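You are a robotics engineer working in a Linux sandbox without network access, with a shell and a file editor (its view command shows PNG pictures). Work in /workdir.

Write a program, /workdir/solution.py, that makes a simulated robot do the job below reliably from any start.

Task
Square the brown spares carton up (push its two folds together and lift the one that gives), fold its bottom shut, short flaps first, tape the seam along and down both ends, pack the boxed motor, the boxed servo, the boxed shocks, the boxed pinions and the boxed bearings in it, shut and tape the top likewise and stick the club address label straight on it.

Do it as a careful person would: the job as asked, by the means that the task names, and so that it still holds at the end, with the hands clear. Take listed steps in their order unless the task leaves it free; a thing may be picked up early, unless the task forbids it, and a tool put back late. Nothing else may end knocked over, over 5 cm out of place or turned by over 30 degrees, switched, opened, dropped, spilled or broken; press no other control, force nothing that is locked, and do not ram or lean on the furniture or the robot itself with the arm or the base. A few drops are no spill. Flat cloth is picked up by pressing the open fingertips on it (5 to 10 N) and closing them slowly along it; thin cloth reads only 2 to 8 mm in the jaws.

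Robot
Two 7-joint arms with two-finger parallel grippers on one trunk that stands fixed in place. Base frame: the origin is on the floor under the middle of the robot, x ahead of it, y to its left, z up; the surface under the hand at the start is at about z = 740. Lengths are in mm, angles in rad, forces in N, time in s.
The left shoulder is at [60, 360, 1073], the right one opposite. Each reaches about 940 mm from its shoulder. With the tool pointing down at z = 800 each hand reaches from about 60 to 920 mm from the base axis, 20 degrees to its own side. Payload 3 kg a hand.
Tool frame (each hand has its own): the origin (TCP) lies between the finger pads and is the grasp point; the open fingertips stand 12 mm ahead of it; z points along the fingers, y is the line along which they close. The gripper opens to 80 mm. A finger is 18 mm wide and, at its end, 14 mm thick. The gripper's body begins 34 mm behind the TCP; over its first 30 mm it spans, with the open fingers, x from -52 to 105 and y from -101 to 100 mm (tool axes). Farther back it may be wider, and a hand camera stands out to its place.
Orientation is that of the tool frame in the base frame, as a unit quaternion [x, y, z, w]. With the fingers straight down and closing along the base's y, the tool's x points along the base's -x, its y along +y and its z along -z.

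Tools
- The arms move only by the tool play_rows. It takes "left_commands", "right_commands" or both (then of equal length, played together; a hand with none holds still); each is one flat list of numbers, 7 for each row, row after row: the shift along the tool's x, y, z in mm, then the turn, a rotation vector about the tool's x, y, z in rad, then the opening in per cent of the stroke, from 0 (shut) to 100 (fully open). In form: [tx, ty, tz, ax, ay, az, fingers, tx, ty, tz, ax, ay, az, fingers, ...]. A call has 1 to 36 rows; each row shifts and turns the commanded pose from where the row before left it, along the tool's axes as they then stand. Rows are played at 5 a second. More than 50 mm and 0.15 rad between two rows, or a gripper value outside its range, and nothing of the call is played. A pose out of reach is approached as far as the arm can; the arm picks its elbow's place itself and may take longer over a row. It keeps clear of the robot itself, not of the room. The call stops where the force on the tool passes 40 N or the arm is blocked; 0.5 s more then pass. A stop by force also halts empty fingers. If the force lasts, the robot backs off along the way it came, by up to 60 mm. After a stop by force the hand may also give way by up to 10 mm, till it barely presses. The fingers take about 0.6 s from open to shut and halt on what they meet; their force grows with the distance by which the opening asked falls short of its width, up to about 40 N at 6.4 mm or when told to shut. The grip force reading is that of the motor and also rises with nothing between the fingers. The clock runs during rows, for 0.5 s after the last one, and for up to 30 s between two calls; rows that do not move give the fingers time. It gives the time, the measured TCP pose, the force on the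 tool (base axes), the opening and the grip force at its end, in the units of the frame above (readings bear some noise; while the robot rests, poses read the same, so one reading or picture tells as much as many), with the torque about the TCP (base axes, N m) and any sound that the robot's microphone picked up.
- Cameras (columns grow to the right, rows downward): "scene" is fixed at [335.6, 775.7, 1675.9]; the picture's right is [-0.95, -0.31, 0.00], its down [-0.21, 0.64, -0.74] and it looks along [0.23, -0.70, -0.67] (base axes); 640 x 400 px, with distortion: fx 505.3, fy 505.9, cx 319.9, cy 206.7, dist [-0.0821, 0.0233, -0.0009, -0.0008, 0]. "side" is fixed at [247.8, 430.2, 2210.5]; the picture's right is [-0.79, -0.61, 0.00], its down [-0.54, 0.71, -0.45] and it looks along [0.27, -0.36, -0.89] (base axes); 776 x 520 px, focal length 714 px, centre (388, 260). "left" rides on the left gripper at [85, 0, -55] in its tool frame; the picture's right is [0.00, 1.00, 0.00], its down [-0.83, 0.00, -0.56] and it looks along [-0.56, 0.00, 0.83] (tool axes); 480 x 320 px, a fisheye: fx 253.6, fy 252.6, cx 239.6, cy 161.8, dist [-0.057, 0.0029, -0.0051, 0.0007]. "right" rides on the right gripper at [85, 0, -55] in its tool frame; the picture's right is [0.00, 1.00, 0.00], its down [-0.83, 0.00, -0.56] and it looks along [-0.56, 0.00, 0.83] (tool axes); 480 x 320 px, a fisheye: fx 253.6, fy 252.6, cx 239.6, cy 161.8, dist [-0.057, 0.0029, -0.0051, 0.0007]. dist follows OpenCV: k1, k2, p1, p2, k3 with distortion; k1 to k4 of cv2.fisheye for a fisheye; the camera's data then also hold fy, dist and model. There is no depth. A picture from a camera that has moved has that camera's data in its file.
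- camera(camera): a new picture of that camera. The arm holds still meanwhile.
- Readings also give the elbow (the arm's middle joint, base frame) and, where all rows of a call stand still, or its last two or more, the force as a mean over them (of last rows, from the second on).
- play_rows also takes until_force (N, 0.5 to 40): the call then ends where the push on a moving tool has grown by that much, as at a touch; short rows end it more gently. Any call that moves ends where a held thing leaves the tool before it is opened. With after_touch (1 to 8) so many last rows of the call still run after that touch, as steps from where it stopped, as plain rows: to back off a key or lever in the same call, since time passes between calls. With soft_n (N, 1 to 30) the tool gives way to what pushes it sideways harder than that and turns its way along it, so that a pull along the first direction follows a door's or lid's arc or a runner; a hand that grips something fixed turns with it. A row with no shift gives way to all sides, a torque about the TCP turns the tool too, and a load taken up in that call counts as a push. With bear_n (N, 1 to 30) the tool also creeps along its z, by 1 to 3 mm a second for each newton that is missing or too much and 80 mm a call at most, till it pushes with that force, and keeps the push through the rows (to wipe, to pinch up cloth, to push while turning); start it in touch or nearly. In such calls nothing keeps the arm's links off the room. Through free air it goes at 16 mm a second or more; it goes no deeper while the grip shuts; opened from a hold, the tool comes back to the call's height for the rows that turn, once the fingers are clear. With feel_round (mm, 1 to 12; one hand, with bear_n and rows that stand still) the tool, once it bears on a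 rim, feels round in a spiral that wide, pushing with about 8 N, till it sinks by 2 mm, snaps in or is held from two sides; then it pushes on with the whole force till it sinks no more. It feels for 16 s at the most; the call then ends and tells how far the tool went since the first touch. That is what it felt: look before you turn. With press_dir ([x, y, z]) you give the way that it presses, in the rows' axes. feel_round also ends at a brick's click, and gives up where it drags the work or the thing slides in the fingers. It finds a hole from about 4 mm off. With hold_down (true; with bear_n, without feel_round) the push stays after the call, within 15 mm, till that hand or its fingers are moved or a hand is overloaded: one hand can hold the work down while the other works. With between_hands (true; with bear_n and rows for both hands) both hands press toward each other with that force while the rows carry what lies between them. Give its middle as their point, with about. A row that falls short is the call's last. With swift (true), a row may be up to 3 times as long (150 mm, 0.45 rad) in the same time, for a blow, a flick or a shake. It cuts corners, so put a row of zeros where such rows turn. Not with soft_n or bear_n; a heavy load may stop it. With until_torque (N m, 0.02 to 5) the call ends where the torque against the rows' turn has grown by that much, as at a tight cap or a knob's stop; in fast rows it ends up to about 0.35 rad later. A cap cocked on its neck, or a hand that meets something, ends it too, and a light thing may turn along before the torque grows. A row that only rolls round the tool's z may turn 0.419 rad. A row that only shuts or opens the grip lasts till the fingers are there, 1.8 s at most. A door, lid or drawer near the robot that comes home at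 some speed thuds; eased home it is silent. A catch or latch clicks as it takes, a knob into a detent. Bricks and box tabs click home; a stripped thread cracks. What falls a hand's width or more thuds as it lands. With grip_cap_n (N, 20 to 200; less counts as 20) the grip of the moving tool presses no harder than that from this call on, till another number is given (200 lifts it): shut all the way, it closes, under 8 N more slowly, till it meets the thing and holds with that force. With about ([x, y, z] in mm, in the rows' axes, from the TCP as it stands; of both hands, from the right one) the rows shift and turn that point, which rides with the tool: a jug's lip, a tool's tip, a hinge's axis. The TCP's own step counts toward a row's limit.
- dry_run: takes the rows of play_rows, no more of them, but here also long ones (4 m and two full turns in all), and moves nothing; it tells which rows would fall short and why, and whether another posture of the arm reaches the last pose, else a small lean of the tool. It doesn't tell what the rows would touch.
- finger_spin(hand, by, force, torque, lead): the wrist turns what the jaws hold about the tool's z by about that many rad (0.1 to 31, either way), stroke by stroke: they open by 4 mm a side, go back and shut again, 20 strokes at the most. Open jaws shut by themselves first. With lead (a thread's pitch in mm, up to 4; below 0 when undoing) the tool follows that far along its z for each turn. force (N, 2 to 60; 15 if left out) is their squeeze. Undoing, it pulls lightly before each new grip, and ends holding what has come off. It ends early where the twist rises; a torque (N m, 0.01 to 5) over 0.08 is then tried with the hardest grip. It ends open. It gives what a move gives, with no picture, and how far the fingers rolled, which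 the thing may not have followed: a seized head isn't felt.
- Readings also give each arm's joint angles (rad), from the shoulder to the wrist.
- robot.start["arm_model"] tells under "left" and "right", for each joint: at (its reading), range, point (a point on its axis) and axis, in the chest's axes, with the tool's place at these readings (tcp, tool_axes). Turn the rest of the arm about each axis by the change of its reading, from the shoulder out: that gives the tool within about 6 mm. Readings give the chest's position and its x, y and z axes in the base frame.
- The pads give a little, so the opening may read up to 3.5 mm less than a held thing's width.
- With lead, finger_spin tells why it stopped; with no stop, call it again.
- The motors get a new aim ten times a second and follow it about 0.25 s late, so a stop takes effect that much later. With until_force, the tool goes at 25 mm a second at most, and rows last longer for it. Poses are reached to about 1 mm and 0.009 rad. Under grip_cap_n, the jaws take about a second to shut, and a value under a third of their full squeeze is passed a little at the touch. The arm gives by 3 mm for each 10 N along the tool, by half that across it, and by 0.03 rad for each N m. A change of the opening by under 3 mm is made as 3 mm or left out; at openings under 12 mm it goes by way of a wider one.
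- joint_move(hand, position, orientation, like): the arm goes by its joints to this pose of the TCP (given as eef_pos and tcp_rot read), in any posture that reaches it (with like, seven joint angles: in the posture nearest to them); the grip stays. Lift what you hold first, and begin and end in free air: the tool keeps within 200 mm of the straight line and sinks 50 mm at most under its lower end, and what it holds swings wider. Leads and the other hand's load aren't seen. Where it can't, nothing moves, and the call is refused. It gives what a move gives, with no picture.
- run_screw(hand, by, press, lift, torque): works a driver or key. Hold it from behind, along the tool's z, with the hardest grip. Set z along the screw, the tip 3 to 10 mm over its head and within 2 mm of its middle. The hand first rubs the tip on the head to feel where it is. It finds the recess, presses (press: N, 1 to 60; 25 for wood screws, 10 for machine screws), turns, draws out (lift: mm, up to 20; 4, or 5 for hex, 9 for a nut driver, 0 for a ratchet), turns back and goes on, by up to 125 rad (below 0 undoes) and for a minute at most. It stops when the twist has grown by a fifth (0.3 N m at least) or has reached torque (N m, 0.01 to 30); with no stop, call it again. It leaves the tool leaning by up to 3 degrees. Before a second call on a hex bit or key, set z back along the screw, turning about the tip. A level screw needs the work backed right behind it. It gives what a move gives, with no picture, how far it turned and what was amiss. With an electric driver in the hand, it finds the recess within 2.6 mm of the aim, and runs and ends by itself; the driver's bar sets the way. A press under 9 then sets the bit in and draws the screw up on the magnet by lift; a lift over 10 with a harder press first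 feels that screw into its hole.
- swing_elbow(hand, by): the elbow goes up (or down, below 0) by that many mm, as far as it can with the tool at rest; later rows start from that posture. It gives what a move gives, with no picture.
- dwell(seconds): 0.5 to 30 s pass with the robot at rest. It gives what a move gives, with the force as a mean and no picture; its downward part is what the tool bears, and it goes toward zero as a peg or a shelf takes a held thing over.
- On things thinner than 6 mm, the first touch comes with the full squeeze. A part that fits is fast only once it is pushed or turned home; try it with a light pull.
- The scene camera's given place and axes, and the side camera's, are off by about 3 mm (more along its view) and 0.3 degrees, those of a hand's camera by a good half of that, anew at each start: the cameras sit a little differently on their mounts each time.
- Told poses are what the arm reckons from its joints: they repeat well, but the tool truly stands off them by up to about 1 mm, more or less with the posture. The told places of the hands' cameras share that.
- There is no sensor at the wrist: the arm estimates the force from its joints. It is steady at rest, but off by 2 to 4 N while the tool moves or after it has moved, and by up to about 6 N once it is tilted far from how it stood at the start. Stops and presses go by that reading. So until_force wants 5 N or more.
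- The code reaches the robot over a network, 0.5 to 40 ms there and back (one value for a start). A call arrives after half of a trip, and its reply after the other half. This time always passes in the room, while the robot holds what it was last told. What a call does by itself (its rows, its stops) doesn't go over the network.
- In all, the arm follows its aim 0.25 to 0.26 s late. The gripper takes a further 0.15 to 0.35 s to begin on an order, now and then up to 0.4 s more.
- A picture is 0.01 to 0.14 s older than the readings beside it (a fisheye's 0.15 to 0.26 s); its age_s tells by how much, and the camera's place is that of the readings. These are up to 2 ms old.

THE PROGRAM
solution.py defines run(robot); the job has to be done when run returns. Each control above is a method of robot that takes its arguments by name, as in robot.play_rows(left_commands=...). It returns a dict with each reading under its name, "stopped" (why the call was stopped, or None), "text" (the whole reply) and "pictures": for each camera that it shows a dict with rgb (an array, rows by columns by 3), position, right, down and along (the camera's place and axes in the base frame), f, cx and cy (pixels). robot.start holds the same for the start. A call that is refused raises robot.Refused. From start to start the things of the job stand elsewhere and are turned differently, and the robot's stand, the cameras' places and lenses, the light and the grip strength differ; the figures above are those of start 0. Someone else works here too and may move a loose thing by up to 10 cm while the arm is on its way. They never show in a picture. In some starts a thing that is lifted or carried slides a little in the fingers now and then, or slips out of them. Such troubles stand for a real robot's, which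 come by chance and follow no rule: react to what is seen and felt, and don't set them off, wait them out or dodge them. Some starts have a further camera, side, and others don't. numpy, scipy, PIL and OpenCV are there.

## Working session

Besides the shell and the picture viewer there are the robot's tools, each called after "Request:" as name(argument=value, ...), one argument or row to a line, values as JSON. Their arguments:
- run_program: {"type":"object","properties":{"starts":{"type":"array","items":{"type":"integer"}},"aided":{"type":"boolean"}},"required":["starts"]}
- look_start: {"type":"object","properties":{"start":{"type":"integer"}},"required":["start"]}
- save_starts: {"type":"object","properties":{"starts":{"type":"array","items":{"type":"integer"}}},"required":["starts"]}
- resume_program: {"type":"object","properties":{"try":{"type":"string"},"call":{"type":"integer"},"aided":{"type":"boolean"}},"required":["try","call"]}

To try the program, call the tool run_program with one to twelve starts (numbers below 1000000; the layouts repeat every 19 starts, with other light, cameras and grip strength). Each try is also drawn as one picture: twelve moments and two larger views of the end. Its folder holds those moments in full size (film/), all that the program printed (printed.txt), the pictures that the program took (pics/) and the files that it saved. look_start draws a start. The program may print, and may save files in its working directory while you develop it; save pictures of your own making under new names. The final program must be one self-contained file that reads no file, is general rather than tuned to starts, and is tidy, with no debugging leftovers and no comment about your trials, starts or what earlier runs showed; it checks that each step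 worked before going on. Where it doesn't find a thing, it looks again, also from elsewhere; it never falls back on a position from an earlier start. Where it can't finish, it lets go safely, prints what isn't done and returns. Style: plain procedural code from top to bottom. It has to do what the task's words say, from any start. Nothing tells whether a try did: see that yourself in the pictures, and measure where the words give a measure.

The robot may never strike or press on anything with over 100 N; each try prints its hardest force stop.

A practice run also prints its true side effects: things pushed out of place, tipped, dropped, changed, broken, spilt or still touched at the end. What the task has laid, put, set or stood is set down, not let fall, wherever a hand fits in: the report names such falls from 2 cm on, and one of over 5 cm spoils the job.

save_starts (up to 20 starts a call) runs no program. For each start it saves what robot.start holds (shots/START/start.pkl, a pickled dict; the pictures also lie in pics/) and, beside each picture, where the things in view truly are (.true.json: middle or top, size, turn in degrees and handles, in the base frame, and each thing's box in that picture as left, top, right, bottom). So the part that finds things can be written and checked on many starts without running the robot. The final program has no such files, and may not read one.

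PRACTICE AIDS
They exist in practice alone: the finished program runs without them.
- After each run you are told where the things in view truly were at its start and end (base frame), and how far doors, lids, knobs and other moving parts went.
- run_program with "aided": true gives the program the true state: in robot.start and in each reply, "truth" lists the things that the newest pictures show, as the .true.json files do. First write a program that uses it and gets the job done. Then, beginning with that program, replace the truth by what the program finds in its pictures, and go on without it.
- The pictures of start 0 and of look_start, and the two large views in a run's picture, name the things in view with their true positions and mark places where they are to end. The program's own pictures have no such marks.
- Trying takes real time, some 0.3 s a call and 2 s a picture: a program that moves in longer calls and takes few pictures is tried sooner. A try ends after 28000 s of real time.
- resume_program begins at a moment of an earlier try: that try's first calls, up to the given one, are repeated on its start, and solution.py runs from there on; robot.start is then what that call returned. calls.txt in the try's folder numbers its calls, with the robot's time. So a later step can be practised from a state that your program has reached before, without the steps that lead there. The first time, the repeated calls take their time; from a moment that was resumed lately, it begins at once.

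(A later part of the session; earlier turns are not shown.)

```bash
cd /workdir && cat base.py see.py
```

```text
"""Make up the spares carton, pack the five boxes in it, tape it shut and label it.

Lengths are in mm and angles in degrees. A pose is a point and a matrix whose columns are the tool's axes.
"""
from contextlib import suppress
from itertools import product

import cv2
import numpy as np
from numpy.linalg import norm
from scipy.spatial.distance import cdist
from scipy.spatial.transform import Rotation as Rot

X, Y, Z = np.eye(3)
TABLE = 740.0
HANDS = ('left', 'right')
SIDE = {'left': 1, 'right': -1}
S = {}


class Failed(Exception):
    """A step cannot be finished."""


class Missed(Exception):
    """A move did not go as planned, so the hands draw back and the step is tried anew."""


class Short(Missed):
    """The arm has not got to where it was sent."""


# Geometry

def unit(v):
    v = np.asarray(v, float)
    return v / norm(v)


def rot(axis, deg):
    return Rot.from_rotvec(unit(axis) * np.radians(deg)).as_matrix()


def sin(deg):
    return np.sin(np.radians(deg))


def cos(deg):
    return np.cos(np.radians(deg))


def heading(deg):
    return np.array([cos(deg), sin(deg), 0.0])


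def wrap(deg, period=360.0):
    return (deg + period / 2) % period - period / 2


def tool(z, x):
    """Tool axes with the fingers along z and the camera toward x."""
    z = unit(z)
    x = unit(np.asarray(x, float) - z * np.dot(x, z))
    return np.column_stack([x, np.cross(z, x), z])


def at(point, R, offset):
    """The pose that puts the tool's point `offset` on `point`."""
    return np.asarray(point, float) - R @ np.asarray(offset, float), R


DOWN = tool(-Z, -X)


# Moving the arms

def begin(robot):
    S.update(robot=robot, read=robot.start, heard=[], held=None, way={}, aim={}, grip={}, model=robot.start.get('arm_model'))
    for hand in HANDS:
        S['aim'][hand] = pose(hand)
        S['grip'][hand] = min(80.0, width(hand))


def pose(hand):
    r = S['read']
    return np.array(r[hand + '_eef_pos'], float), Rot.from_quat(r[hand + '_tcp_rot']).as_matrix()


def aim(hand):
    return S['aim'][hand]


def width(hand):
    return S['read'][hand + '_gripper_width']


def force(hand):
    return np.array(S['read'][hand + '_wrist_force'], float)


def heard(reply):
    lines = [line[6:] for line in reply['text'].split('\n') if line.startswith('heard:')]
    return [sound.strip() for line in lines for sound in line.split(',')]


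def between(a, b, share):
    turn = Rot.from_matrix(a[1].T @ b[1]).as_rotvec()
    return a[0] + (b[0] - a[0]) * share, a[1] @ Rot.from_rotvec(turn * share).as_matrix()


def gap(a, b):
    return norm(b[0] - a[0]), Rot.from_matrix(a[1].T @ b[1]).magnitude()


def move(left=None, right=None, speed=220.0, spin=0.7, **options):
    """Take the hands through their poses, in step with each other, on straight lines."""
    paths = {h: ([p] if isinstance(p[0], np.ndarray) else list(p)) for h, p in zip(HANDS, (left, right)) if p is not None}
    legs = max(len(p) for p in paths.values())
    paths = {h: [aim(h)] + p + [p[-1]] * (legs - len(p)) for h, p in paths.items()}
    times = [0.0]
    for k in range(legs):
        gaps = [gap(p[k], p[k + 1]) for p in paths.values()]
        times.append(times[-1] + max(max(d / speed, a / spin, 1e-4) for d, a in gaps))
    count = max(1, int(np.ceil(times[-1] * 5)))
    marks = np.interp(np.linspace(0, times[-1], count + 1)[1:], times, np.arange(legs + 1))
    dense = {h: [between(p[min(int(m), legs - 1)], p[min(int(m), legs - 1) + 1], m - min(int(m), legs - 1))
                 for m in marks] for h, p in paths.items()}
    return play(dense, **options)


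def play(dense, **options):
    """Play poses row by row. Tells whether a touch that was waited for came; any other stop is a miss."""
    count = len(next(iter(dense.values())))
    size = int(np.ceil(count / np.ceil(count / 36)))
    S['way'] = {hand: [aim(hand)] + path for hand, path in dense.items()}
    for first in range(0, count, size):
        commands = {}
        for hand, path in dense.items():
            p, R = aim(hand)
            rows = []
            for q, Q in path[first:first + size]:
                rows += [*(R.T @ (q - p)), *Rot.from_matrix(R.T @ Q).as_rotvec(), S['grip'][hand] / 0.8]
                p, R = q, Q
            commands[hand + '_commands'] = [float(v) for v in rows]
            S['aim'][hand] = p, R
        S['read'] = reply = S['robot'].play_rows(**commands, **options)
        S['heard'] += heard(reply)
        if reply['stopped']:
            S['aim'] = {hand: pose(hand) for hand in HANDS}
            if 'until_force' in options or 'left the tool' in reply['stopped']:
                S['way'] = {}
            if 'until_force' in options:
                return True
            raise Missed(reply['stopped'])
        if 'out of reach' in reply['text']:
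            short = max(gap(aim(hand), pose(hand))[0] for hand in dense) > 12
            S['aim'].update({hand: pose(hand) for hand in dense if short or hand + ' hand out of reach' in reply['text']})
            if short:
                raise Short('out of reach')
    S['way'] = {}
    return False


def retrace():
    """Go back the way that a move came before it was cut short."""
    if S['way']:
        got = np.argmin(sum(np.array([gap(pose(hand), step) for step in way]) @ [1, 150] for hand, way in S['way'].items()))
        move(**{hand: way[got::-1] for hand, way in S['way'].items()}, speed=80, spin=0.5)


def wait(seconds):
    S['read'] = S['robot'].dwell(seconds=seconds)


def go(hand, target, **options):
    return move(**{hand: target}, **options)


def shifted(hand, by):
    return aim(hand)[0] + by, aim(hand)[1]


def lift_hands(height=1010):
    if min(aim(hand)[0][2] for hand in HANDS) < height:
        with suppress(Short):
            move(*[shifted(hand, max(0, height - aim(hand)[0][2]) * Z) for hand in HANDS])


def jaws(left=None, right=None):
    """Set the openings in mm and wait for the fingers."""
    asked = {h: w for h, w in zip(HANDS, (left, right)) if w is not None}
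    S['grip'].update(asked)
    play({h: [aim(h)] * 4 for h in asked})


def holding():
    return S['held'] and S['held'][1] < width(S['held'][0]) < S['held'][2]


def grasp(hand, least, most, put_back):
    """Shut the fingers on a thing whose width lies in this range, and note how to set it down after a miss."""
    jaws(**{hand: 0})
    S['held'] = hand, least, most, put_back
    if not holding():
        raise Missed('the fingers hold nothing')


def let_go(hand, opening):
    S['held'] = None
    jaws(**{hand: opening})


def arm(hand, angles):
    """The tool's pose and the arm's Jacobian at these joint angles."""
    model = S['model'][hand]
    R, t, points, axes = np.eye(3), np.array(S['read']['chest position'], float), [], []
    for point, axis, turn in zip(model['point'], model['axis'], np.subtract(angles, model['at'])):
        points.append(R @ point + t)
        axes.append(R @ axis)
        R = R @ rot(axis, np.degrees(turn))
        t = points[-1] - R @ point
    tcp = R @ model['tcp'] + t
    return tcp, R @ np.transpose(model['tool_axes']), np.hstack([np.cross(axes, tcp - points) / 300, axes]).T


def route(hand, target, steps=24):
    """A straight way to a pose on which the wrist rolls the way round that its range allows."""
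    p, R = aim(hand)
    normal = np.cross(R[:, 2], target[1][:, 2])
    tilt = normal / max(norm(normal), 1e-9) * np.arctan2(norm(normal), R[:, 2] @ target[1][:, 2])
    left_over = (Rot.from_rotvec(tilt).as_matrix() @ R).T @ target[1]
    roll = np.degrees(np.arctan2(left_over[1, 0], left_over[0, 0]))
    way = lambda roll: [(p + (target[0] - p) * s, Rot.from_rotvec(tilt * s).as_matrix() @ R @ rot(Z, roll * s))
                        for s in np.linspace(0, 1, steps + 1)[1:]]
    angles = np.array(S['read'][hand + '_joint angles'], float)
    for q, Q in way(roll):
        tcp, axes, J = arm(hand, angles)
        error = np.r_[(q - tcp) / 300, Rot.from_matrix(Q @ axes.T).as_rotvec()]
        angles += J.T @ np.linalg.solve(J @ J.T + 1e-3 * np.eye(6), error)
    turns = round((angles[6] - np.mean(S['model'][hand]['range'][6])) / (2 * np.pi))
    return way(roll - 360 * turns * np.sign(arm(hand, angles)[2][3:, 6] @ target[1][:, 2]))


def travel(left=None, right=None, **options):
    """Go through free air to these poses."""
    return move(*[None if p is None else route(h, p) for h, p in zip(HANDS, (left, right))], **options)


def posture(hand, target, like):
    """Go to a pose by the joints, so that the arm stands about like these angles."""
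    with suppress(S['robot'].Refused):
        S['read'] = S['robot'].joint_move(hand=hand, position=target[0].tolist(), orientation=Rot.from_matrix(target[1]).as_quat().tolist(), like=like)
        S['aim'][hand] = pose(hand)


def camera_pose(eye, target, top):
    """The tool pose that puts the hand's camera at `eye`, looking at `target`, the picture's top toward `top`."""
    along = unit(np.asarray(target, float) - eye)
    down = unit(-np.asarray(top, float) + along * np.dot(top, along))
    R = tool(0.827 * along - 0.562 * down, -0.562 * along - 0.827 * down)
    return at(eye, R, [85, 0, -55])


# Seeing

def project(view, points):
    """Pixels of these points in a hand camera's picture."""
    q = (points - np.array(view['position'])) @ np.transpose([view['right'], view['down'], view['along']])
    r = np.maximum(np.hypot(q[..., 0], q[..., 1]), 1e-9)
    angle = np.arctan2(r, q[..., 2])
    scale = angle * np.polyval([*view['dist'][::-1], 1], np.minimum(angle, 1.3) ** 2) / r
    return np.stack([view['cx'] + view['f'] * scale * q[..., 0], view['cy'] + view['fy'] * scale * q[..., 1]], -1).astype(np.float32)


def sample(view, layer, points):
    """A layer of the picture at an array of points with two axes; 0 where the camera does not see them."""
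    pixels = project(view, points)
    return cv2.remap(view[layer], pixels[..., 0], pixels[..., 1], cv2.INTER_LINEAR)


def ramp(value, low, high):
    return np.clip((value - low) / (high - low), 0, 1).astype(np.float32)


def develop(picture):
    """Add layers that tell how surely each pixel is of a colour, with the light's cast judged from the wooden table."""
    view = dict(picture)
    rgb = cv2.GaussianBlur(picture['rgb'].astype(np.float32) + 2, (0, 0), 0.6)
    rows, columns = np.indices(rgb.shape[:2])
    aside = abs(columns - view['cx'])
    seen = (np.hypot(aside, rows - view['cy']) < 240) & ~((rows > 222) & (aside > 78) & (aside < rows - 80)) & (rows < 305 - aside / 9)
    hue, sat, value = cv2.split(cv2.cvtColor(rgb, cv2.COLOR_RGB2HSV))
    wood = seen & (hue > 18) & (hue < 60) & (sat > 0.18) & (value > 50)
    if wood.mean() > 0.05:
        rgb *= np.float32([1.18, 1, 0.755] / np.median(rgb[wood] / rgb[wood][:, 1:2], axis=0))
    hue, sat, value = cv2.split(cv2.cvtColor(rgb, cv2.COLOR_RGB2HSV))
    tint = lambda low, high, least: ramp(abs(wrap(hue - (low + high) / 2)) - (high - low) / 2, 2, -2) * ramp(sat, least - 0.04, least + 0.04)
    layers = dict(red=tint(-15, 17, 0.15), orange=tint(17, 29.5, 0.33), yellow=tint(42, 62, 0.4), green=tint(85, 180, 0.12),
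                  blue=tint(195, 245, 0.2), tape=tint(22, 56, 0.57), white=ramp(sat, 0.18, 0.1) * ramp(value, 60, 90), seen=np.ones_like(hue))
    layers['wood'] = tint(27, 50, 0.12) * ramp(sat, 0.6, 0.5) * ramp(value, 20, 35)
    layers['thing'] = 1 - layers['wood']
    _, patches, sizes, _ = cv2.connectedComponentsWithStats(np.uint8(seen & (layers['wood'] > 0.5)), connectivity=4)
    layers['table'] = layers['wood'] * np.float32(sizes[patches, 4] > 2000)
    bright = value / cv2.dilate(cv2.blur(value * layers['white'] + 1, (9, 9)), np.ones((41, 41)))
    layers['paper'] = cv2.morphologyEx(layers['white'] * ramp(bright, 0.55, 0.75), cv2.MORPH_CLOSE, np.ones((7, 7)))
    layers['vivid'] = layers['thing'] * ramp(sat, 0.35, 0.45) * ramp(value, 40, 60)
    layers['dark'] = layers['thing'] * ramp(bright, 0.7, 0.5)
    for name, layer in layers.items():
        view[name] = layer * seen
    view['light'] = np.log(rgb + 10)
    return view


def photos(*hands):
    wait(0.5)
    return [develop(S['robot'].camera(camera=hand)['pictures'][hand]) for hand in hands]


def plane(centre, half, step, yaw=0):
    """A square grid of points on a level plane, its columns counting along that heading."""
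    line = np.arange(-round(half / step), round(half / step) + 1) * step
    return centre + line[None, :, None] * heading(yaw) + line[:, None, None] * heading(yaw + 90)


def fit_solid(view, colours, parts, guess, span, yaws, others=0.6):
    """Fit the silhouette of convex parts to the pixels of these colours, coarsely and then finely. Returns centre, yaw and score."""
    centre, step = np.array(guess, float), 2.0
    size = abs(np.vstack(parts)[:, :2]).max() * 1.3 + 15
    for _ in range(3):
        fits, middle = [], round(size / step)
        for yaw in yaws:
            R, grid = rot(Z, yaw), plane(centre, size + span, step, yaw)
            eye, inside = (view['position'] - centre) @ R, np.zeros((2 * middle + 1,) * 2, np.uint8)
            for part in parts:
                cells = (eye + (part - eye) * eye[2] / (eye[2] - part[:, 2:]))[:, :2] / step + middle
                cv2.fillConvexPoly(inside, cv2.convexHull(np.int32(np.round(16 * cells))), 1, shift=4)
            ring = (cv2.distanceTransform(1 - inside, cv2.DIST_L2, 3) < 9 / step) - inside
            layer = np.clip(sum(sample(view, colour, grid) for colour in colours), others * sample(view, 'thing', grid), 1)
            table = cv2.matchTemplate(layer, np.float32((inside - ring.astype(float)) / inside.sum()), cv2.TM_CCORR)
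            _, score, _, place = cv2.minMaxLoc(table)
            fits.append((centre + R[:, :2] @ (np.array(place) - (len(table) - 1) / 2) * step, yaw, score))
        centre, yaw, score = max(fits, key=lambda fit: fit[2])
        yaws = yaw + np.linspace(-1, 1, 7) * (yaws[1] - yaws[0])
        span, step = 3 * step + 0.1 * span, max(step / 2, size / 150)
    return centre, yaw, score


def block(xs, ys, zs):
    return np.array([[x, y, z] for x in xs for y in ys for z in zs], float)


BOXES = {'motor': ('red', 42, 62, 40), 'servo': ('blue', 44, 56, 26), 'shocks': ('green', 36, 66, 22),
         'pinions': ('yellow', 40, 44, 20), 'bearings': ('orange', 32, 40, 24)}
HANDLE = block((-152, -22), (-28, -6), (-15, 11))
HUB_UP, PLATE_UP, ON_EDGE = np.eye(3), rot(X, 180), rot(Y, -21) @ rot(X, -90)


def share(view, layer, centre, yaw, across, along):
    """How much of a level rectangle is of this colour."""
    return sample(view, layer, centre + plane(0 * Z, 0.5, 0.04) * [across, along, 0] @ rot(Z, yaw).T).mean()


def peaks(likely, grid, count):
    for _ in range(count):
        _, top, _, place = cv2.minMaxLoc(likely)
        if top > 1e-3:
            yield grid[place[1], place[0]]
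        cv2.circle(likely, place, 18, 0, -1)


def find_box(views, name, *known):
    """The middle of a box's top, the heading of its short side and the score. At a new place, it must show its colour and table all round."""
    colour, across, along, height = BOXES[name]
    grid, fits = plane(known[0], 170, 3.0) if known else plane(np.array([600, 80, TABLE + height]), 600, 3.0), [(None, 0, 0)]
    for view in views:
        local = lambda layer, cells: cv2.blur(sample(view, layer, grid), (cells, cells))
        for guess in [*known, *peaks(local(colour, 17) * local('white', 7) * local('wood', 41), grid, 3)]:
            top, yaw, score = fit_solid(view, (colour, 'white'), [block((-across / 2, across / 2), (-along / 2, along / 2), (0, -height))],
                                        guess, 24, np.arange(0, 180, 7.5))
            score *= min(1, share(view, 'white', top, yaw, across, along) / 0.1) * share(view, 'seen', top, yaw, across + 20, along + 20) ** 2
            if not known or norm(top - known[0]) > 8:
                sides = [(top + (size / 2 + 9) * heading(yaw + 90 * k), yaw + 90 * k) for k, size in enumerate((across, along) * 2)]
                alone = min(max(share(view, 'wood', spot - down * Z, way, 4, 24) for down in (0, height)) for spot, way in sides)
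                score *= min(1, share(view, colour, top, yaw, across, along) / 0.1) * min(1, 0.65 + 0.45 * alone)
            fits.append((top, yaw, score))
    return max(fits, key=lambda fit: fit[2])


def disc(radius, *heights):
    """Points round the axis of the gun's roll."""
    return np.array([[38 + radius * cos(t), 8.5 + radius * sin(t), z] for t in range(0, 360, 15) for z in heights])


def gun_likeness(view, centre, R):
    """How much of the gun's handle and roll shows in the right colours."""
    sight = unit((view['position'] - centre) @ R)
    on = lambda layer, points: sample(view, layer, (centre + points @ R.T)[None])[0]
    face = [on('red', disc(22, 22)), on('tape', disc(46, 22))] if sight[2] > 0 else on('white', disc(12, -29))
    areas = [*np.maximum(0, (disc(1, 0) - disc(0, 0)) @ sight), 13.5 * abs(sight[2])]
    roll = np.average([*on('tape', disc(54, 0)), np.mean(face)], weights=areas)
    return roll * on('red', block(range(-140, -40, 10), (-17,), (-2,))).mean()


def find_gun(views):
    """The tape gun by its red handle and the roll beyond: its middle, its heading, the score and how it lies."""
    grid, fits = plane(np.array([600, -280, 780]), 360, 3.0), [(None, 0, 0, HUB_UP)]
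    for view in views:
        local = lambda layer, cells: cv2.blur(sample(view, layer, grid), (cells, cells))
        for guess in peaks(local('red', 7) * local('wood', 21), grid, 5):
            handle, along, score = fit_solid(view, ('red',), [block((-65, 65), (-11, 11), (0, -26))], guess, 70, np.arange(0, 180, 7.5), 0)
            for yaw, lie in product((along, along - 180) if score > 0.3 else (), (HUB_UP, PLATE_UP, ON_EDGE)):
                centre = handle + rot(Z, yaw) @ [84, 18 * lie[2, 2], -11]
                sure = score * min(1, share(view, 'tape', centre + 38 * heading(yaw) + 25 * Z, yaw, 100, 100) / 0.1)
                if lie is ON_EDGE:
                    parts = [HANDLE @ lie.T, disc(54, -26, 22) @ lie.T]
                    centre, yaw, sure = fit_solid(view, ('red', 'tape'), parts, centre + 20 * Z, 40, yaw + np.arange(-24, 25, 6.0))
                elif lie is HUB_UP and sure > 0.25:
                    centre = fit_solid(view, ('red',), [HANDLE, disc(37, 22)], centre, 12, yaw + np.array([0, 1]))[0]
                fits.append((centre, wrap(yaw), sure * gun_likeness(view, centre, rot(Z, yaw) @ lie), lie))
    return max(fits, key=lambda fit: fit[2])


def find_label(views, near=(850, 130), span=220):
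    """The label, with its dark feeder behind and beside it: its middle, the heading of its long side and the score."""
    grid, fits = plane(np.array([*near[:2], 815]), span + 70, 3.0), [(None, 0, 0)]
    for view in views:
        local = lambda layer, cells: cv2.blur(sample(view, layer, grid), (cells, cells))
        for guess in peaks(local('paper', 23) * local('dark', 47) * local('wood', 71), grid, 4):
            top, yaw, score = fit_solid(view, ('paper',), [block((-57, 57), (-38, 38), (0,))], guess, 40, np.arange(-60, 61, 6.0), 0)
            feeder = [share(view, 'dark', top + rot(Z, yaw) @ [x, y, 0], yaw, *size)
                      for x, y, size in ((74, 0, (18, 100)), (20, 52, (100, 12)), (20, -52, (100, 12)))]
            fits.append((top, yaw, score * min(feeder)))
    return max(fits, key=lambda fit: fit[2])


# The carton's state is the height of its top or rim, the angles of its long and short upper flaps (90 is shut), and its skew.

FLAT, TUBE, ON_FLAPS, UPRIGHT = 750, 888, 912, 843
TUCKED, TAPED = 88, 90
FLAP = 70
CELL, WAYS = 1.5, 8


def states(top, longs=(0,), shorts=(0,), skews=(0,)):
    return [(top, long, short, skew) for long in longs for short in shorts for skew in skews]


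def carton_panels(top, long, short, skew):
    """The carton as flat panels, each a corner and two sides."""
    ring = np.array([[x + y * sin(skew), y, 0] for x, y in ((-102, -72), (102, -72), (102, 72), (-102, 72))])
    sides = list(zip(ring, np.roll(ring, -1, 0) - ring))
    if top == FLAT:
        panels = [((x, y, -2), (run, 0, 5), 70 * Y) for x, run in ((-170, 137), (170, -197)) for y in (-121, 51)]
        panels += [((-170, -51, -2), 340 * X, 102 * Y)]
    elif top == TUBE:
        panels = [(corner[[0, 2, 1]] - [0, 121, 72], side[[0, 2, 1]], 242 * Y) for corner, side in sides]
    else:
        panels = [((-104, -24, 3), 208 * X, 48 * Y)] * (long == TAPED)
        for (corner, side), angle, sunk in zip(sides, (long, short) * 2, (0, 4) * 2):
            flap = (FLAP + sunk / 2) * (Z * cos(angle) + np.cross(Z, unit(side)) * sin(angle))
            panels += [(corner - sunk * Z, side, (TABLE + sunk - top) * Z), (corner - sunk * Z, side, flap)]
    return np.array(panels, float) + [top * Z, 0 * Z, 0 * Z]


def seen_edges(panels, eye):
    """Points along the panels' edges that no panel hides from the eye, and the edges' directions there."""
    edges = [edge for corner, u, v in panels for edge in ((corner, u), (corner + v, u), (corner, v), (corner + u, v))]
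    marks = [(start + side * share, unit(side)) for start, side in edges for share in np.arange(4.5, norm(side), 9) / norm(side)]
    points, ways = np.transpose(marks, (1, 0, 2))
    shows = np.ones(len(points), bool)
    for corner, u, v in panels:
        frame = np.linalg.inv([u, v, unit(np.cross(u, v))])
        p, e = (points - corner) @ frame, (eye - corner) @ frame
        hit = p + (e - p) * p[:, 2:] / (p[:, 2:] - e[2] + 1e-9)
        shows &= ~((p[:, 2] * np.sign(e[2]) < -2.5) & (abs(hit[:, :2] - 0.5) < 0.505).all(1))
    return points[shows], ways[shows]


def edge_maps(view, origin):
    """For each direction, how much more surely than round about a straight edge runs through each cell of a level grid."""
    grid = plane(origin, 390, CELL)
    light = cv2.GaussianBlur(sample(view, 'light', grid), (0, 0), 0.6)
    seen = cv2.erode(np.float32(sample(view, 'seen', grid) > 0.99), np.ones((7, 7)))[..., None]
    dx, dy = [seen * cv2.Sobel(light, -1, order, 1 - order) / (8 * CELL) for order in (1, 0)]
    (v, u), maps = np.mgrid[-5:6, -5:6], []
    for angle in np.arange(WAYS) * 180 / WAYS:
        line = np.float32(np.clip(1 - abs(v * cos(angle) - u * sin(angle)), 0, 1) * (np.hypot(u, v) <= 5))
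        strength = (cv2.filter2D(np.float32(dy * cos(angle) - dx * sin(angle)), -1, line / line.sum()) ** 2).sum(2)
        sure = cv2.GaussianBlur(strength / (strength + 0.025 ** 2), (0, 0), 1.0)
        maps.append(sure - cv2.blur(sure, (17, 17)) - 0.05 * seen[..., 0])
    return np.array(maps)


def edge_scores(view, maps, origin, panels, shifts):
    """How well the panels' edges lie on those of the picture, for a table of shifts along y and x. Edges that coincide count once."""
    eye = np.array(view['position'])
    points, ways = seen_edges(panels, eye)
    scale = (eye[2] - origin[2]) / (eye[2] - points[:, 2:])
    places = (eye - origin + (points - eye) * scale)[:, :2]
    ways = ways + (points - eye) * ways[:, 2:] / (eye[2] - points[:, 2:])
    way = np.round(np.arctan2(ways[:, 1], ways[:, 0]) / np.pi * WAYS).astype(int) % WAYS
    crowd = (np.clip(1 - cdist(places, places) / 12, 0, 1) * (way == way[:, None])).sum(1)
    cells = np.round((places[..., None] + scale[..., None] * shifts) / CELL).astype(int) + maps.shape[1] // 2
    cells = np.clip(cells, 0, maps.shape[1] - 1)
    return np.tensordot(np.float32(1 / crowd), maps[way[:, None, None], cells[:, 1, :, None], cells[:, 0, None, :]], 1)


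def fit_carton(views, candidates, near, span, yaws):
    """The middle of the carton's top, its yaw, the score and its state, refined from the likeliest of these states."""
    origin = np.array([*near[:2], np.mean([state[0] for state in candidates])])
    maps = [edge_maps(view, origin) for view in views]

    def best(options, yaws, centre, span, step):
        shifts, fits = np.arange(-span, span + step / 2, step), []
        for state in options:
            for yaw in yaws:
                panels = carton_panels(*state) @ rot(Z, yaw).T + [centre * [1, 1, 0], 0 * Z, 0 * Z]
                table = np.mean([edge_scores(*pair, origin, panels, shifts) for pair in zip(views, maps)], axis=0)
                _, score, _, (i, j) = cv2.minMaxLoc(table)
                fits.append((np.array([centre[0] + shifts[i], centre[1] + shifts[j], state[0]]), yaw, score, state))
        return max(fits, key=lambda fit: fit[2])

    def refined(top, yaw, _, state):
        for k, step in ((3, 2), (1, 5), (2, 5)) * 2:
            top, yaw, score, state = best([state], yaw + np.arange(-3, 3.1, 0.5), top, 5, 0.5)
            if state[0] != FLAT and state[k] < TUCKED and (k == 3 or state[0] != TUBE):
                top, yaw, score, state = best([(*state[:k], state[k] + step * n, *state[k + 1:]) for n in range(-3, 4)], [yaw], top, 4, 1)
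        return top, yaw, score, state

    rough = sorted([best([state], yaws, origin, span, 3) for state in candidates], key=lambda fit: -fit[2])
    return max([refined(*fit) for fit in rough[:3]], key=lambda fit: fit[2])
```

```bash
cd /workdir && cat steps.py
```

```text
# Working the carton

def pusher(hinge, out, lean, reach, up):
    """Fingertips `reach` outside a hinge and `up` above it, the hand leaning outward."""
    R = tool(-Z * cos(lean) - out * sin(lean), out)
    return at(hinge + reach * out + up * Z, R, [0, 0, 12])


def on_flap(hinge, out, lean, angle, radius, face=1):
    """Fingertips on a flap that is folded inward by `angle`; face 1 is its outside, -1 its inside."""
    if face > 0 and angle + lean < 0:
        # The flap leans out farther than the fingers do, so its edge rests against their sides.
        past = FLAP - radius
        return pusher(hinge, out, lean, -FLAP * sin(angle) - past * sin(lean) + 11 * cos(lean),
                      FLAP * cos(angle) - past * cos(lean) - 11 * sin(lean))
    off = face * (2 + 9 * abs(cos(angle + lean)))
    return pusher(hinge, out, lean, -radius * sin(angle) + off * cos(angle), radius * cos(angle) + off * sin(angle))


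def both(make, outs, rows, **options):
    return move(*[[make(out, *row) for row in rows] for out in outs], **options)


def around(top, left, right):
    """Both hands high on their own sides of the carton, at these headings from it."""
    travel(pusher(top, heading(left), 12, 230, 190), pusher(top, heading(right), 12, 230, 190))


def by_the_ends(top, swing):
    """Both hands high beside the carton's ends. With its elbow swung out, the right arm passes the left hand."""
    around(top, 135, -45)
    posture('right', aim('right'), [0.2 - swing / 2, 0.55, swing - 0.1, 1.3, 0.2 - swing / 2, 1.5, -2.2])


def squeeze(left, right, across, speed):
    """Close both hands on the carton along a line, and make sure that they feel it between them."""
    before = (force('left') - force('right')) @ across
    move(left, right, speed=speed)
    if (force('left') - force('right')) @ across - before < 8:
        raise Missed('the carton is not between the hands')


def reach_down(hand, p, R):
    if go(hand, (p, R), speed=25, until_force=12):
        raise Missed('something is under the fingers')


def drag(hand, p, R, shift, press):
    """Set shut fingers on a thing, press and slide it along the table."""
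    reach_down(hand, p + 28 * Z, R)
    if not go(hand, (p - 10 * Z, R), speed=8, until_force=6):
        raise Missed('the fingers have not met what they are to slide')
    go(hand, [shifted(hand, -press * Z), shifted(hand, shift - press * Z)], speed=40)
    go(hand, shifted(hand, 20 * Z), speed=50)


def slide_flat(centre, turn, goal):
    """Press on the flat carton with both hands, slide it to the goal and turn it there."""
    poses = lambda shift, share, up: [pusher(centre + (goal - centre) * shift, heading(SIDE[hand] * 90 + turn * (share - 0.5)), 12, 75, up)
                                      for hand in HANDS]
    S['grip'].update(left=20, right=20)
    travel(*poses(0, 0, 200))
    move(*poses(0, 0, 20), speed=150)
    move(*poses(0, 0, -3), speed=30)
    move(*zip(*[poses(1, share, -3) for share in np.linspace(0, 1, 9)]), speed=70, spin=0.4)
    move(*poses(1, 1, 15), speed=40)


def square_up(centre, u):
    """Push the folds together and lift the one toward u, which gives; bend the tube past square, since it springs back."""
    base = (centre - 70 * u) * [1, 1, 0] + TABLE * Z
    corner = [-9, 0, 12]

    def stay(t):
        lean = np.interp(t, [40, 75], [2, 24])
        inward = np.interp(t, [0, 15, 35, 70, 82, 90, 100], [6, 6, 1, -3, -3, -18, -45])
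        return at(base + (inward - 100) * u + (1.5 + 16 * sin(lean)) * Z, tool(-Z * cos(lean) + u * sin(lean), -u), corner)

    def give(t, up=0):
        inward = np.interp(t, [0, 15, 35, 80], [6, 6, 2, 0])
        sink = np.interp(t, [0, 30, 70, 81, 98, 112, 130], [-0.5, 0, 3, 11, 11, 5, 3])
        fold = base + 100 * u + 4.5 * Z + (140 - sink) * (cos(t) * u + sin(t) * Z)
        return at(fold - inward * u + up * Z, tool(-Z * cos(10) - u * sin(10), u), corner)

    beside = lambda up: [(p + side * 13 * u + up * Z, R) for side, (p, R) in ((-1, stay(2)), (1, give(2)))]
    S['grip'].update(left=48, right=48)
    around(base + 100 * Z, 90, -90)
    move(*beside(90))
    move(*beside(0), speed=100)
    squeeze(stay(2), give(2), -u, 15)
    for angles, speed in ((range(2, 21, 2), 20), (range(20, 101, 2), 45)):
        move([stay(t) for t in angles], [give(t) for t in angles], speed=speed)
    move(left=[shifted('left', 60 * Z - 20 * u), shifted('left', 120 * Z - 120 * u)], speed=120)
    move(right=[give(t) for t in range(100, 133, 2)], speed=60)
    wait(20)
    move(right=[give(t) for t in range(132, 119, -2)], speed=60)
    move(right=[give(t, 0.3 * (120 - t)) for t in range(120, 89, -2)], speed=40)
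    move(right=shifted('right', 40 * Z), speed=60)


def roll_over(middle, across, half, end, rolls, tilts, lifts):
    """Squeeze the carton between both hands, `across` leading to the left one. Lift it, roll it about that line and set it straight."""
    def poses(share, inward, up):
        line = unit(across + (Y - across) * share)
        x = rot(line, np.interp(share, [0, 1], rolls)) @ Z
        tilt = np.interp(share, np.linspace(0, 1, len(tilts)), tilts)
        centre = middle + (end - middle) * share + up * Z + 12 * sin(tilt) * x
        reach = half - inward + 12 * cos(tilt) + 9 * abs(sin(tilt))
        return [(centre + SIDE[hand] * reach * line, tool(-SIDE[hand] * line * cos(tilt) - x * sin(tilt), x)) for hand in HANDS]

    S['grip'].update(left=50, right=50)
    travel(*poses(0, -55, 190))
    move(*poses(0, -31, 0), speed=130)
    squeeze(*poses(0, 5, 0), across, 30)
    move(*poses(0, 5, lifts[0]), speed=50)
    move(*zip(*[poses(share, 5, np.interp(share, [0, 0.3, 0.6, 1], lifts)) for share in np.linspace(0, 1, 19)]), speed=80, spin=0.5)
    move(*poses(1, 5, 0), speed=25)
    move(*poses(1, -20, 0), speed=50)
    move(*poses(1, -65, 90))


def turn_carton(top, a, end):
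    """Pinch the far long flap and draw the standing carton round till its seam points ahead."""
    by = np.degrees(np.arctan2(a[1], -a[0]))

    def grip(share, up):
        along = rot(Z, by * share) @ a
        return top + (end - top) * share + 72 * np.cross(along, Z) + (54 + up) * Z, tool(-Z, along)

    S['grip'].update(left=40)
    travel(left=grip(0, 60))
    move(left=grip(0, 0), speed=100)
    jaws(left=0)
    if width('left') < 1:
        raise Missed('no flap is in the fingers')
    move(left=[grip(share, 1) for share in np.linspace(0, 1, 13)], speed=80, spin=0.5)
    jaws(left=40)
    move(left=grip(1, 60))


def spread(rim, out, half, opening, most, seconds):
    """Bend two opposite flaps outward, the left hand's one toward `out`."""
    outs, inner = (out, -out), 28 if half < 80 else 16
    free = lambda o, reach, up: pusher(rim + half * o, o, inner if reach < 0 else 15, reach, up)
    flap = lambda o, angle: on_flap(rim + half * o, o, np.interp(angle, [-70, -15], [10, inner]), angle, 55, -1)
    S['grip'].update(left=opening, right=opening)
    travel(*[free(o, -25, 100) for o in outs])
    both(free, outs, [(-25, 50)], speed=80)
    both(flap, outs, [(t,) for t in range(-15, -most - 1, -10)], speed=60)
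    wait(seconds)
    both(flap, outs, [(t,) for t in range(10 - most, -24, 10)], speed=80)
    both(free, outs, [(5, 110)], speed=120)


def spread_short(top, a):
    by_the_ends(top, 0.8)
    spread(top - 4 * Z, -a, 102, 60, 85, 8)
    lift_hands()
    by_the_ends(top, 0)


def fold_short(top, a):
    """Fold both short flaps well past level, since they spring back."""
    outs = (-a, a)
    free = lambda o, reach, up: pusher(top + 102 * o - 4 * Z, o, 3 if reach else 18, reach, up)
    flap = lambda o, angle: on_flap(top + 102 * o - 4 * Z, o, np.interp(angle, [-70, 0, 70, 100, 150], [3, 8, 22, 22, 17]), angle,
                                    np.interp(angle, [0, 70, 130], [52, 42, 36]))
    S['grip'].update(left=60, right=60)
    by_the_ends(top, 0.8)
    travel(*[free(o, 86, 95) for o in outs])
    both(free, outs, [(86, 6)], speed=100)
    both(flap, outs, [(t,) for t in range(-70, 91, 10)], speed=60)
    both(flap, outs, [(t,) for t in range(90, 151, 10)], speed=40)
    wait(12)
    both(flap, outs, [(t,) for t in range(150, 49, -10)], speed=50)
    both(free, outs, [(0, 110)], speed=120)
    by_the_ends(top, 0)


def fold_long(top, b, loaded):
    """Flaps that are spread wide are scooped up from below; that would lift the empty carton, whose flaps get a level push."""
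    outs, lean = (b, -b), 30 if loaded else 12
    free = lambda o, reach, up: pusher(top + 72 * o, o, lean, reach, up)
    flap = lambda o, angle: on_flap(top + 72 * o, o, np.interp(angle, [0, 60], [lean, 35]), angle, 43)
    S['grip'].update(left=80, right=80)
    travel(*[free(o, 100 if loaded else 78, 110) for o in outs])
    if loaded:
        both(free, outs, [(95, -25)], speed=100)
        both(flap, outs, [(t,) for t in range(-88, 0, 8)], speed=60)
    else:
        both(free, outs, [(78, 32)], speed=100)
        both(free, outs, [(30, 38)], speed=60)
    both(flap, outs, [(t,) for t in range(0, 93, 4)], speed=50)
    wait(10)
    both(flap, outs, [(t,) for t in range(90, 19, -10)], speed=60)
    both(free, outs, [(20, 110)], speed=120)


# Taping. The gun's x runs from its handle to its nose, and its z is up as it lies on the table.

GUN_GRIP = np.array([-35.0, -18.0, 2.0]), tool([-sin(15), 0, -cos(15)], -X)
ROLLER = np.array([141.5, -51.0, 0.0])


def gun_pose(point, a, lean):
    """The hand's pose that has the roller's middle at a point and the handle leaning back against a."""
    gx, gy = a * sin(lean) - Z * cos(lean), a * cos(lean) + Z * sin(lean)
    G = np.column_stack([gx, gy, np.cross(gx, gy)])
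    return point + G @ (GUN_GRIP[0] - S['slid'] * X - ROLLER), G @ GUN_GRIP[1]


def gun_raised(centre, yaw, share):
    """The hand's pose with the gun turned that share of the way to upright, its nose drawn back along the table."""
    nose, flat = np.array([141.5, -51.0, -27.0]), rot(Z, yaw)
    upright = gun_pose(Z, X, 0)[1] @ GUN_GRIP[1].T
    G = between((Z, flat), (Z, upright), share)[1]
    spot = np.array([*centre[:2], 767.0]) + flat @ (nose + 3 * X) + [-330 * share, 80 * share, 12 * np.hypot(*G[2, :2]) + min(30 * share, 1.5)]
    return spot + G @ (GUN_GRIP[0] - S['slid'] * X - nose), G @ GUN_GRIP[1]


def gun_carried(centre):
    return gun_pose(np.array([centre[0] - 90, centre[1] + 70, 830]), X, 0)


def gun_has_slid():
    """Note and tell how far the gun has slid through the fingers, by how much of its handle the camera misses."""
    view, = photos('right')
    p, R = pose('right')
    handle = p + (block(range(-115, -60, 5), (-22, -14), (11,)) - GUN_GRIP[0]) @ GUN_GRIP[1] @ R.T
    missing = (sample(view, 'red', handle.reshape(-1, 2, 3)) < 0.5).all(1).sum()
    S['slid'] = 35 + 5 * missing if missing else 0
    return S['slid']


def take_gun(centre, yaw):
    """Grip the handle hard against the roll, and stand the gun on its nose so that its weight cannot twist it in the jaws."""
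    S['slid'] = 0
    p, R = gun_raised(centre, yaw, 0)
    behind = p - 13 * heading(yaw)
    S['grip'].update(right=44)
    travel(right=(behind + 200 * Z, R))
    move(right=(behind + 45 * Z, R), speed=150)
    reach_down('right', behind, R)
    move(right=(p, R), speed=40)
    grasp('right', 17, 30, lambda: put_gun(centre, yaw))
    move(right=[gun_raised(centre, yaw, share) for share in np.linspace(0, 0.6, 13)], speed=100, spin=0.4)
    move(right=gun_carried(centre), speed=150)


def put_gun(centre, yaw):
    """Take the gun back round the side of the carton and lay it down."""
    with suppress(Short):
        move(right=shifted('right', min(0, S['carton'][0][1] - 140 - aim('right')[0][1]) * Y), speed=150)
    for _ in range(2):
        gun_has_slid()
        travel(right=gun_carried(centre))
    move(right=gun_raised(centre, yaw, 0.6), speed=120)
    move(right=[gun_raised(centre, yaw, share) for share in np.linspace(0.6, 0, 13)], speed=100, spin=0.4)
    let_go('right', 44)
    move(right=shifted('right', -8 * heading(yaw)), speed=60)
    move(right=shifted('right', 200 * Z))


def hang_gun(centre, facing):
    """Lift the gun by its handle's end, so that it swings in the jaws and hangs. Tip its nose ahead and lay it down hub up."""
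    (p, R), nose, upright = aim('right'), centre + [30, -18, -29], tool(-Z, facing * X)
    raised = lambda angle: (nose + rot(Y, angle) @ [-285, 0, 29], rot(Y, -np.interp(angle, [35, 80], [0, 52])) @ upright)
    out = (p - [60, -360, 0]) * [1, 1, 0]
    high = p * [1, 1, 0] + 1140 * Z - out * max(0, 1 - 735 / norm(out))
    move(right=[(high, R), (high + (nose - high) * Y, R)], speed=110)
    travel(right=(nose + [-70, 0, 400], upright), speed=150)
    S['read'] = S['robot'].swing_elbow(hand='right', by=300)
    move(right=[(raised(80)[0] + 40 * Z, raised(80)[1]), raised(80)], speed=100, spin=0.5)
    move(right=[raised(angle) for angle in range(75, 34, -5)] + [(centre + [-135, -18, 0], upright)], speed=80, spin=0.5)
    let_go('right', 44)
    move(right=shifted('right', 200 * Z))


def rips(target):
    """Step the roller on, and tell whether a length of tape was heard to come off the roll."""
    S['heard'] = []
    move(right=target, speed=40)
    return 'rip' in S['heard']


def along_wall(wall, start, end, press):
    """Press the roller on an end wall until the tape takes, and roll on until two more lengths of it have come off."""
    press = next((press + 1.5 * k for k in range(9) if rips(wall(start + 3 * (-1) ** k, press + 1.5 * k))), None)
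    if press is None:
        raise Missed('the tape does not take on an end wall')
    lengths = 0
    for depth in np.linspace(start, end, 12)[1:]:
        lengths += rips(wall(depth, press + 1.2 + abs(depth - start) / 25))
        if lengths == 2:
            break
    if not lengths:
        raise Missed('the tape does not follow the roller')
    return depth, press


def hold_shut(top, a):
    """Press both long flaps down at the near end; the fingers close as they sink, so as not to jam on steep flaps."""
    across = lambda up: pusher(top - 78 * a, -a, 20, 0, up)
    S['grip'].update(left=80)
    travel(left=across(100))
    free = force('left')[2]
    for opening, up in ((80, 46), (64, 35), (52, 21), (52, -3)):
        S['grip'].update(left=opening)
        move(left=across(up), speed=50)
    if force('left')[2] - free < 5:
        raise Missed('the flaps are not under the hand')


def tape(top, a):
    """Roll the tape up the far wall, along the seam and down the near wall, while the left hand holds the flaps down."""
    b, face = np.cross(Z, a), top + 2 * Z
    roller = lambda along, up, lean: gun_pose(face + along * a + up * Z, a, lean)
    far = lambda depth, press: roller(116 - press, -depth, -42)
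    near = lambda depth, press: roller(press - 116, -depth, 75)
    beside = lambda reach, up: pusher(top + 58 * b, b, 40, reach, up)
    p, R = roller(136, -30, -30)
    travel(right=(p - 140 * b, R))
    if gun_has_slid():
        raise Missed('the tape gun has slid in the fingers')
    move(right=[(p, R), far(45, -9)], speed=110)
    _, press = along_wall(far, 44, 2, -1.5)
    move(right=far(6, press + 2.5), speed=20)
    S['heard'] = []
    move(right=[roller(104 + 14 * cos(t), 14 * sin(t), t * 0.52 - 42) for t in range(0, 91, 15)] + [roller(92, 16, 5)], speed=60)
    free, up = force('right')[2], 14.0
    for _ in range(8):
        move(right=roller(90, up, 5), speed=20)
        push = force('right')[2] - free
        up -= np.clip((9 - push) / 2.4, -3, 2.5)
        if push > 5:
            break
    move(right=roller(25, up, 5), speed=40)
    move(left=shifted('left', 25 * Z), speed=60)
    move(left=shifted('left', 50 * Z + 120 * b - 20 * a))
    S['grip'].update(left=60)
    travel(left=beside(30, 60))
    move(left=[beside(0, 25), beside(0, -1)], speed=40)
    move(right=roller(-98, up, 5), speed=40)
    if 'snap' in S['heard']:
        raise Missed('the tape has torn')
    radius = up + 3.5
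    move(right=[roller(-104 - radius * sin(t), radius * cos(t), 5 + t * 0.77) for t in range(0, 91, 15)], speed=80)
    depth, press = along_wall(near, 7, 51, 17 - radius)
    move(right=near(depth, press - 7), speed=40)
    move(right=[roller(press - 122, -60, 50), roller(press - 119, -60, 45)], speed=60)
    move(right=[roller(press - 119, -60, 35), roller(press - 119, -39, 38)], speed=25)
    move(right=[roller(-145, -40, 38), roller(-150, -20, 20)], speed=120)
    move(left=shifted('left', 25 * Z), speed=60)
    move(left=shifted('left', 60 * Z + 100 * b))


# Labelling. As on the carton's instruction sheet, the label lies lengthwise and to one side of the seam.

LABEL_ASIDE = 28


def by_label(middle, along, depth, up):
    """The fingertips so far in from the label's free end, the hand sloping down toward it."""
    return at(middle + (depth - 57) * along + up * Z, tool(along * cos(45) - Z * sin(45), np.cross(Z, along)), [0, 0, 12])


def peel_label(middle, along):
    """Pinch the end of the label that stands out over its feeder and peel it off."""
    tips = lambda depth, up: by_label(middle, along, depth, up)
    S['grip'].update(left=32)
    travel(left=tips(-40, 150))
    move(left=[tips(-25, -3), tips(21, -3)], speed=80)
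    # The glue takes hold of the lower finger at the first touch, so the pinch goes on after a stop by force.
    with suppress(Missed):
        move(left=tips(23, 12), speed=10)
    with suppress(Missed):
        jaws(left=0)
    move(left=[tips(23, 21), tips(18, 43), tips(12, 80)], speed=30)
    move(left=tips(-20, 180), speed=80)


def stick_label(top, yaw):
    """Set the label's far edge down, lower it flat, hold it with the other hand while letting go, and dab it down."""
    a, b = heading(yaw), heading(yaw + 90)
    spot = top + LABEL_ASIDE * b + 2.5 * Z
    R = tool(a * cos(45) - Z * sin(45), b)
    held = lambda angle, up: at(spot + 57 * a + 94 * (Z * sin(angle) - a * cos(angle)) + up * Z, R, [0, 0, 12])
    press = lambda along, up: pusher(spot + along * a, a, 28, 0, up + 4)
    S['grip'].update(right=40)
    travel(left=held(56, 60), speed=120)
    move(left=[held(angle, 0) for angle in np.linspace(56, 9, 13)], speed=30)
    travel(right=pusher(spot + 120 * a - 120 * b, heading(yaw - 45), 15, 0, 120))
    travel(right=press(44, 40))
    move(right=press(44, -3), speed=30)
    S['grip'].update(left=14)
    move(left=shifted('left', 5 * Z + 4 * a), speed=10)
    jaws(left=14)
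    move(left=shifted('left', 5 * Z - 40 * a), speed=20)
    move(left=shifted('left', 60 * Z - 80 * a), speed=80)
    for along in (22, 0, -22, -44):
        move(right=[shifted('right', 12 * Z), press(along, 9)], speed=80)
        move(right=press(along, -4), speed=30)
    move(right=press(-44, 60), speed=60)
```

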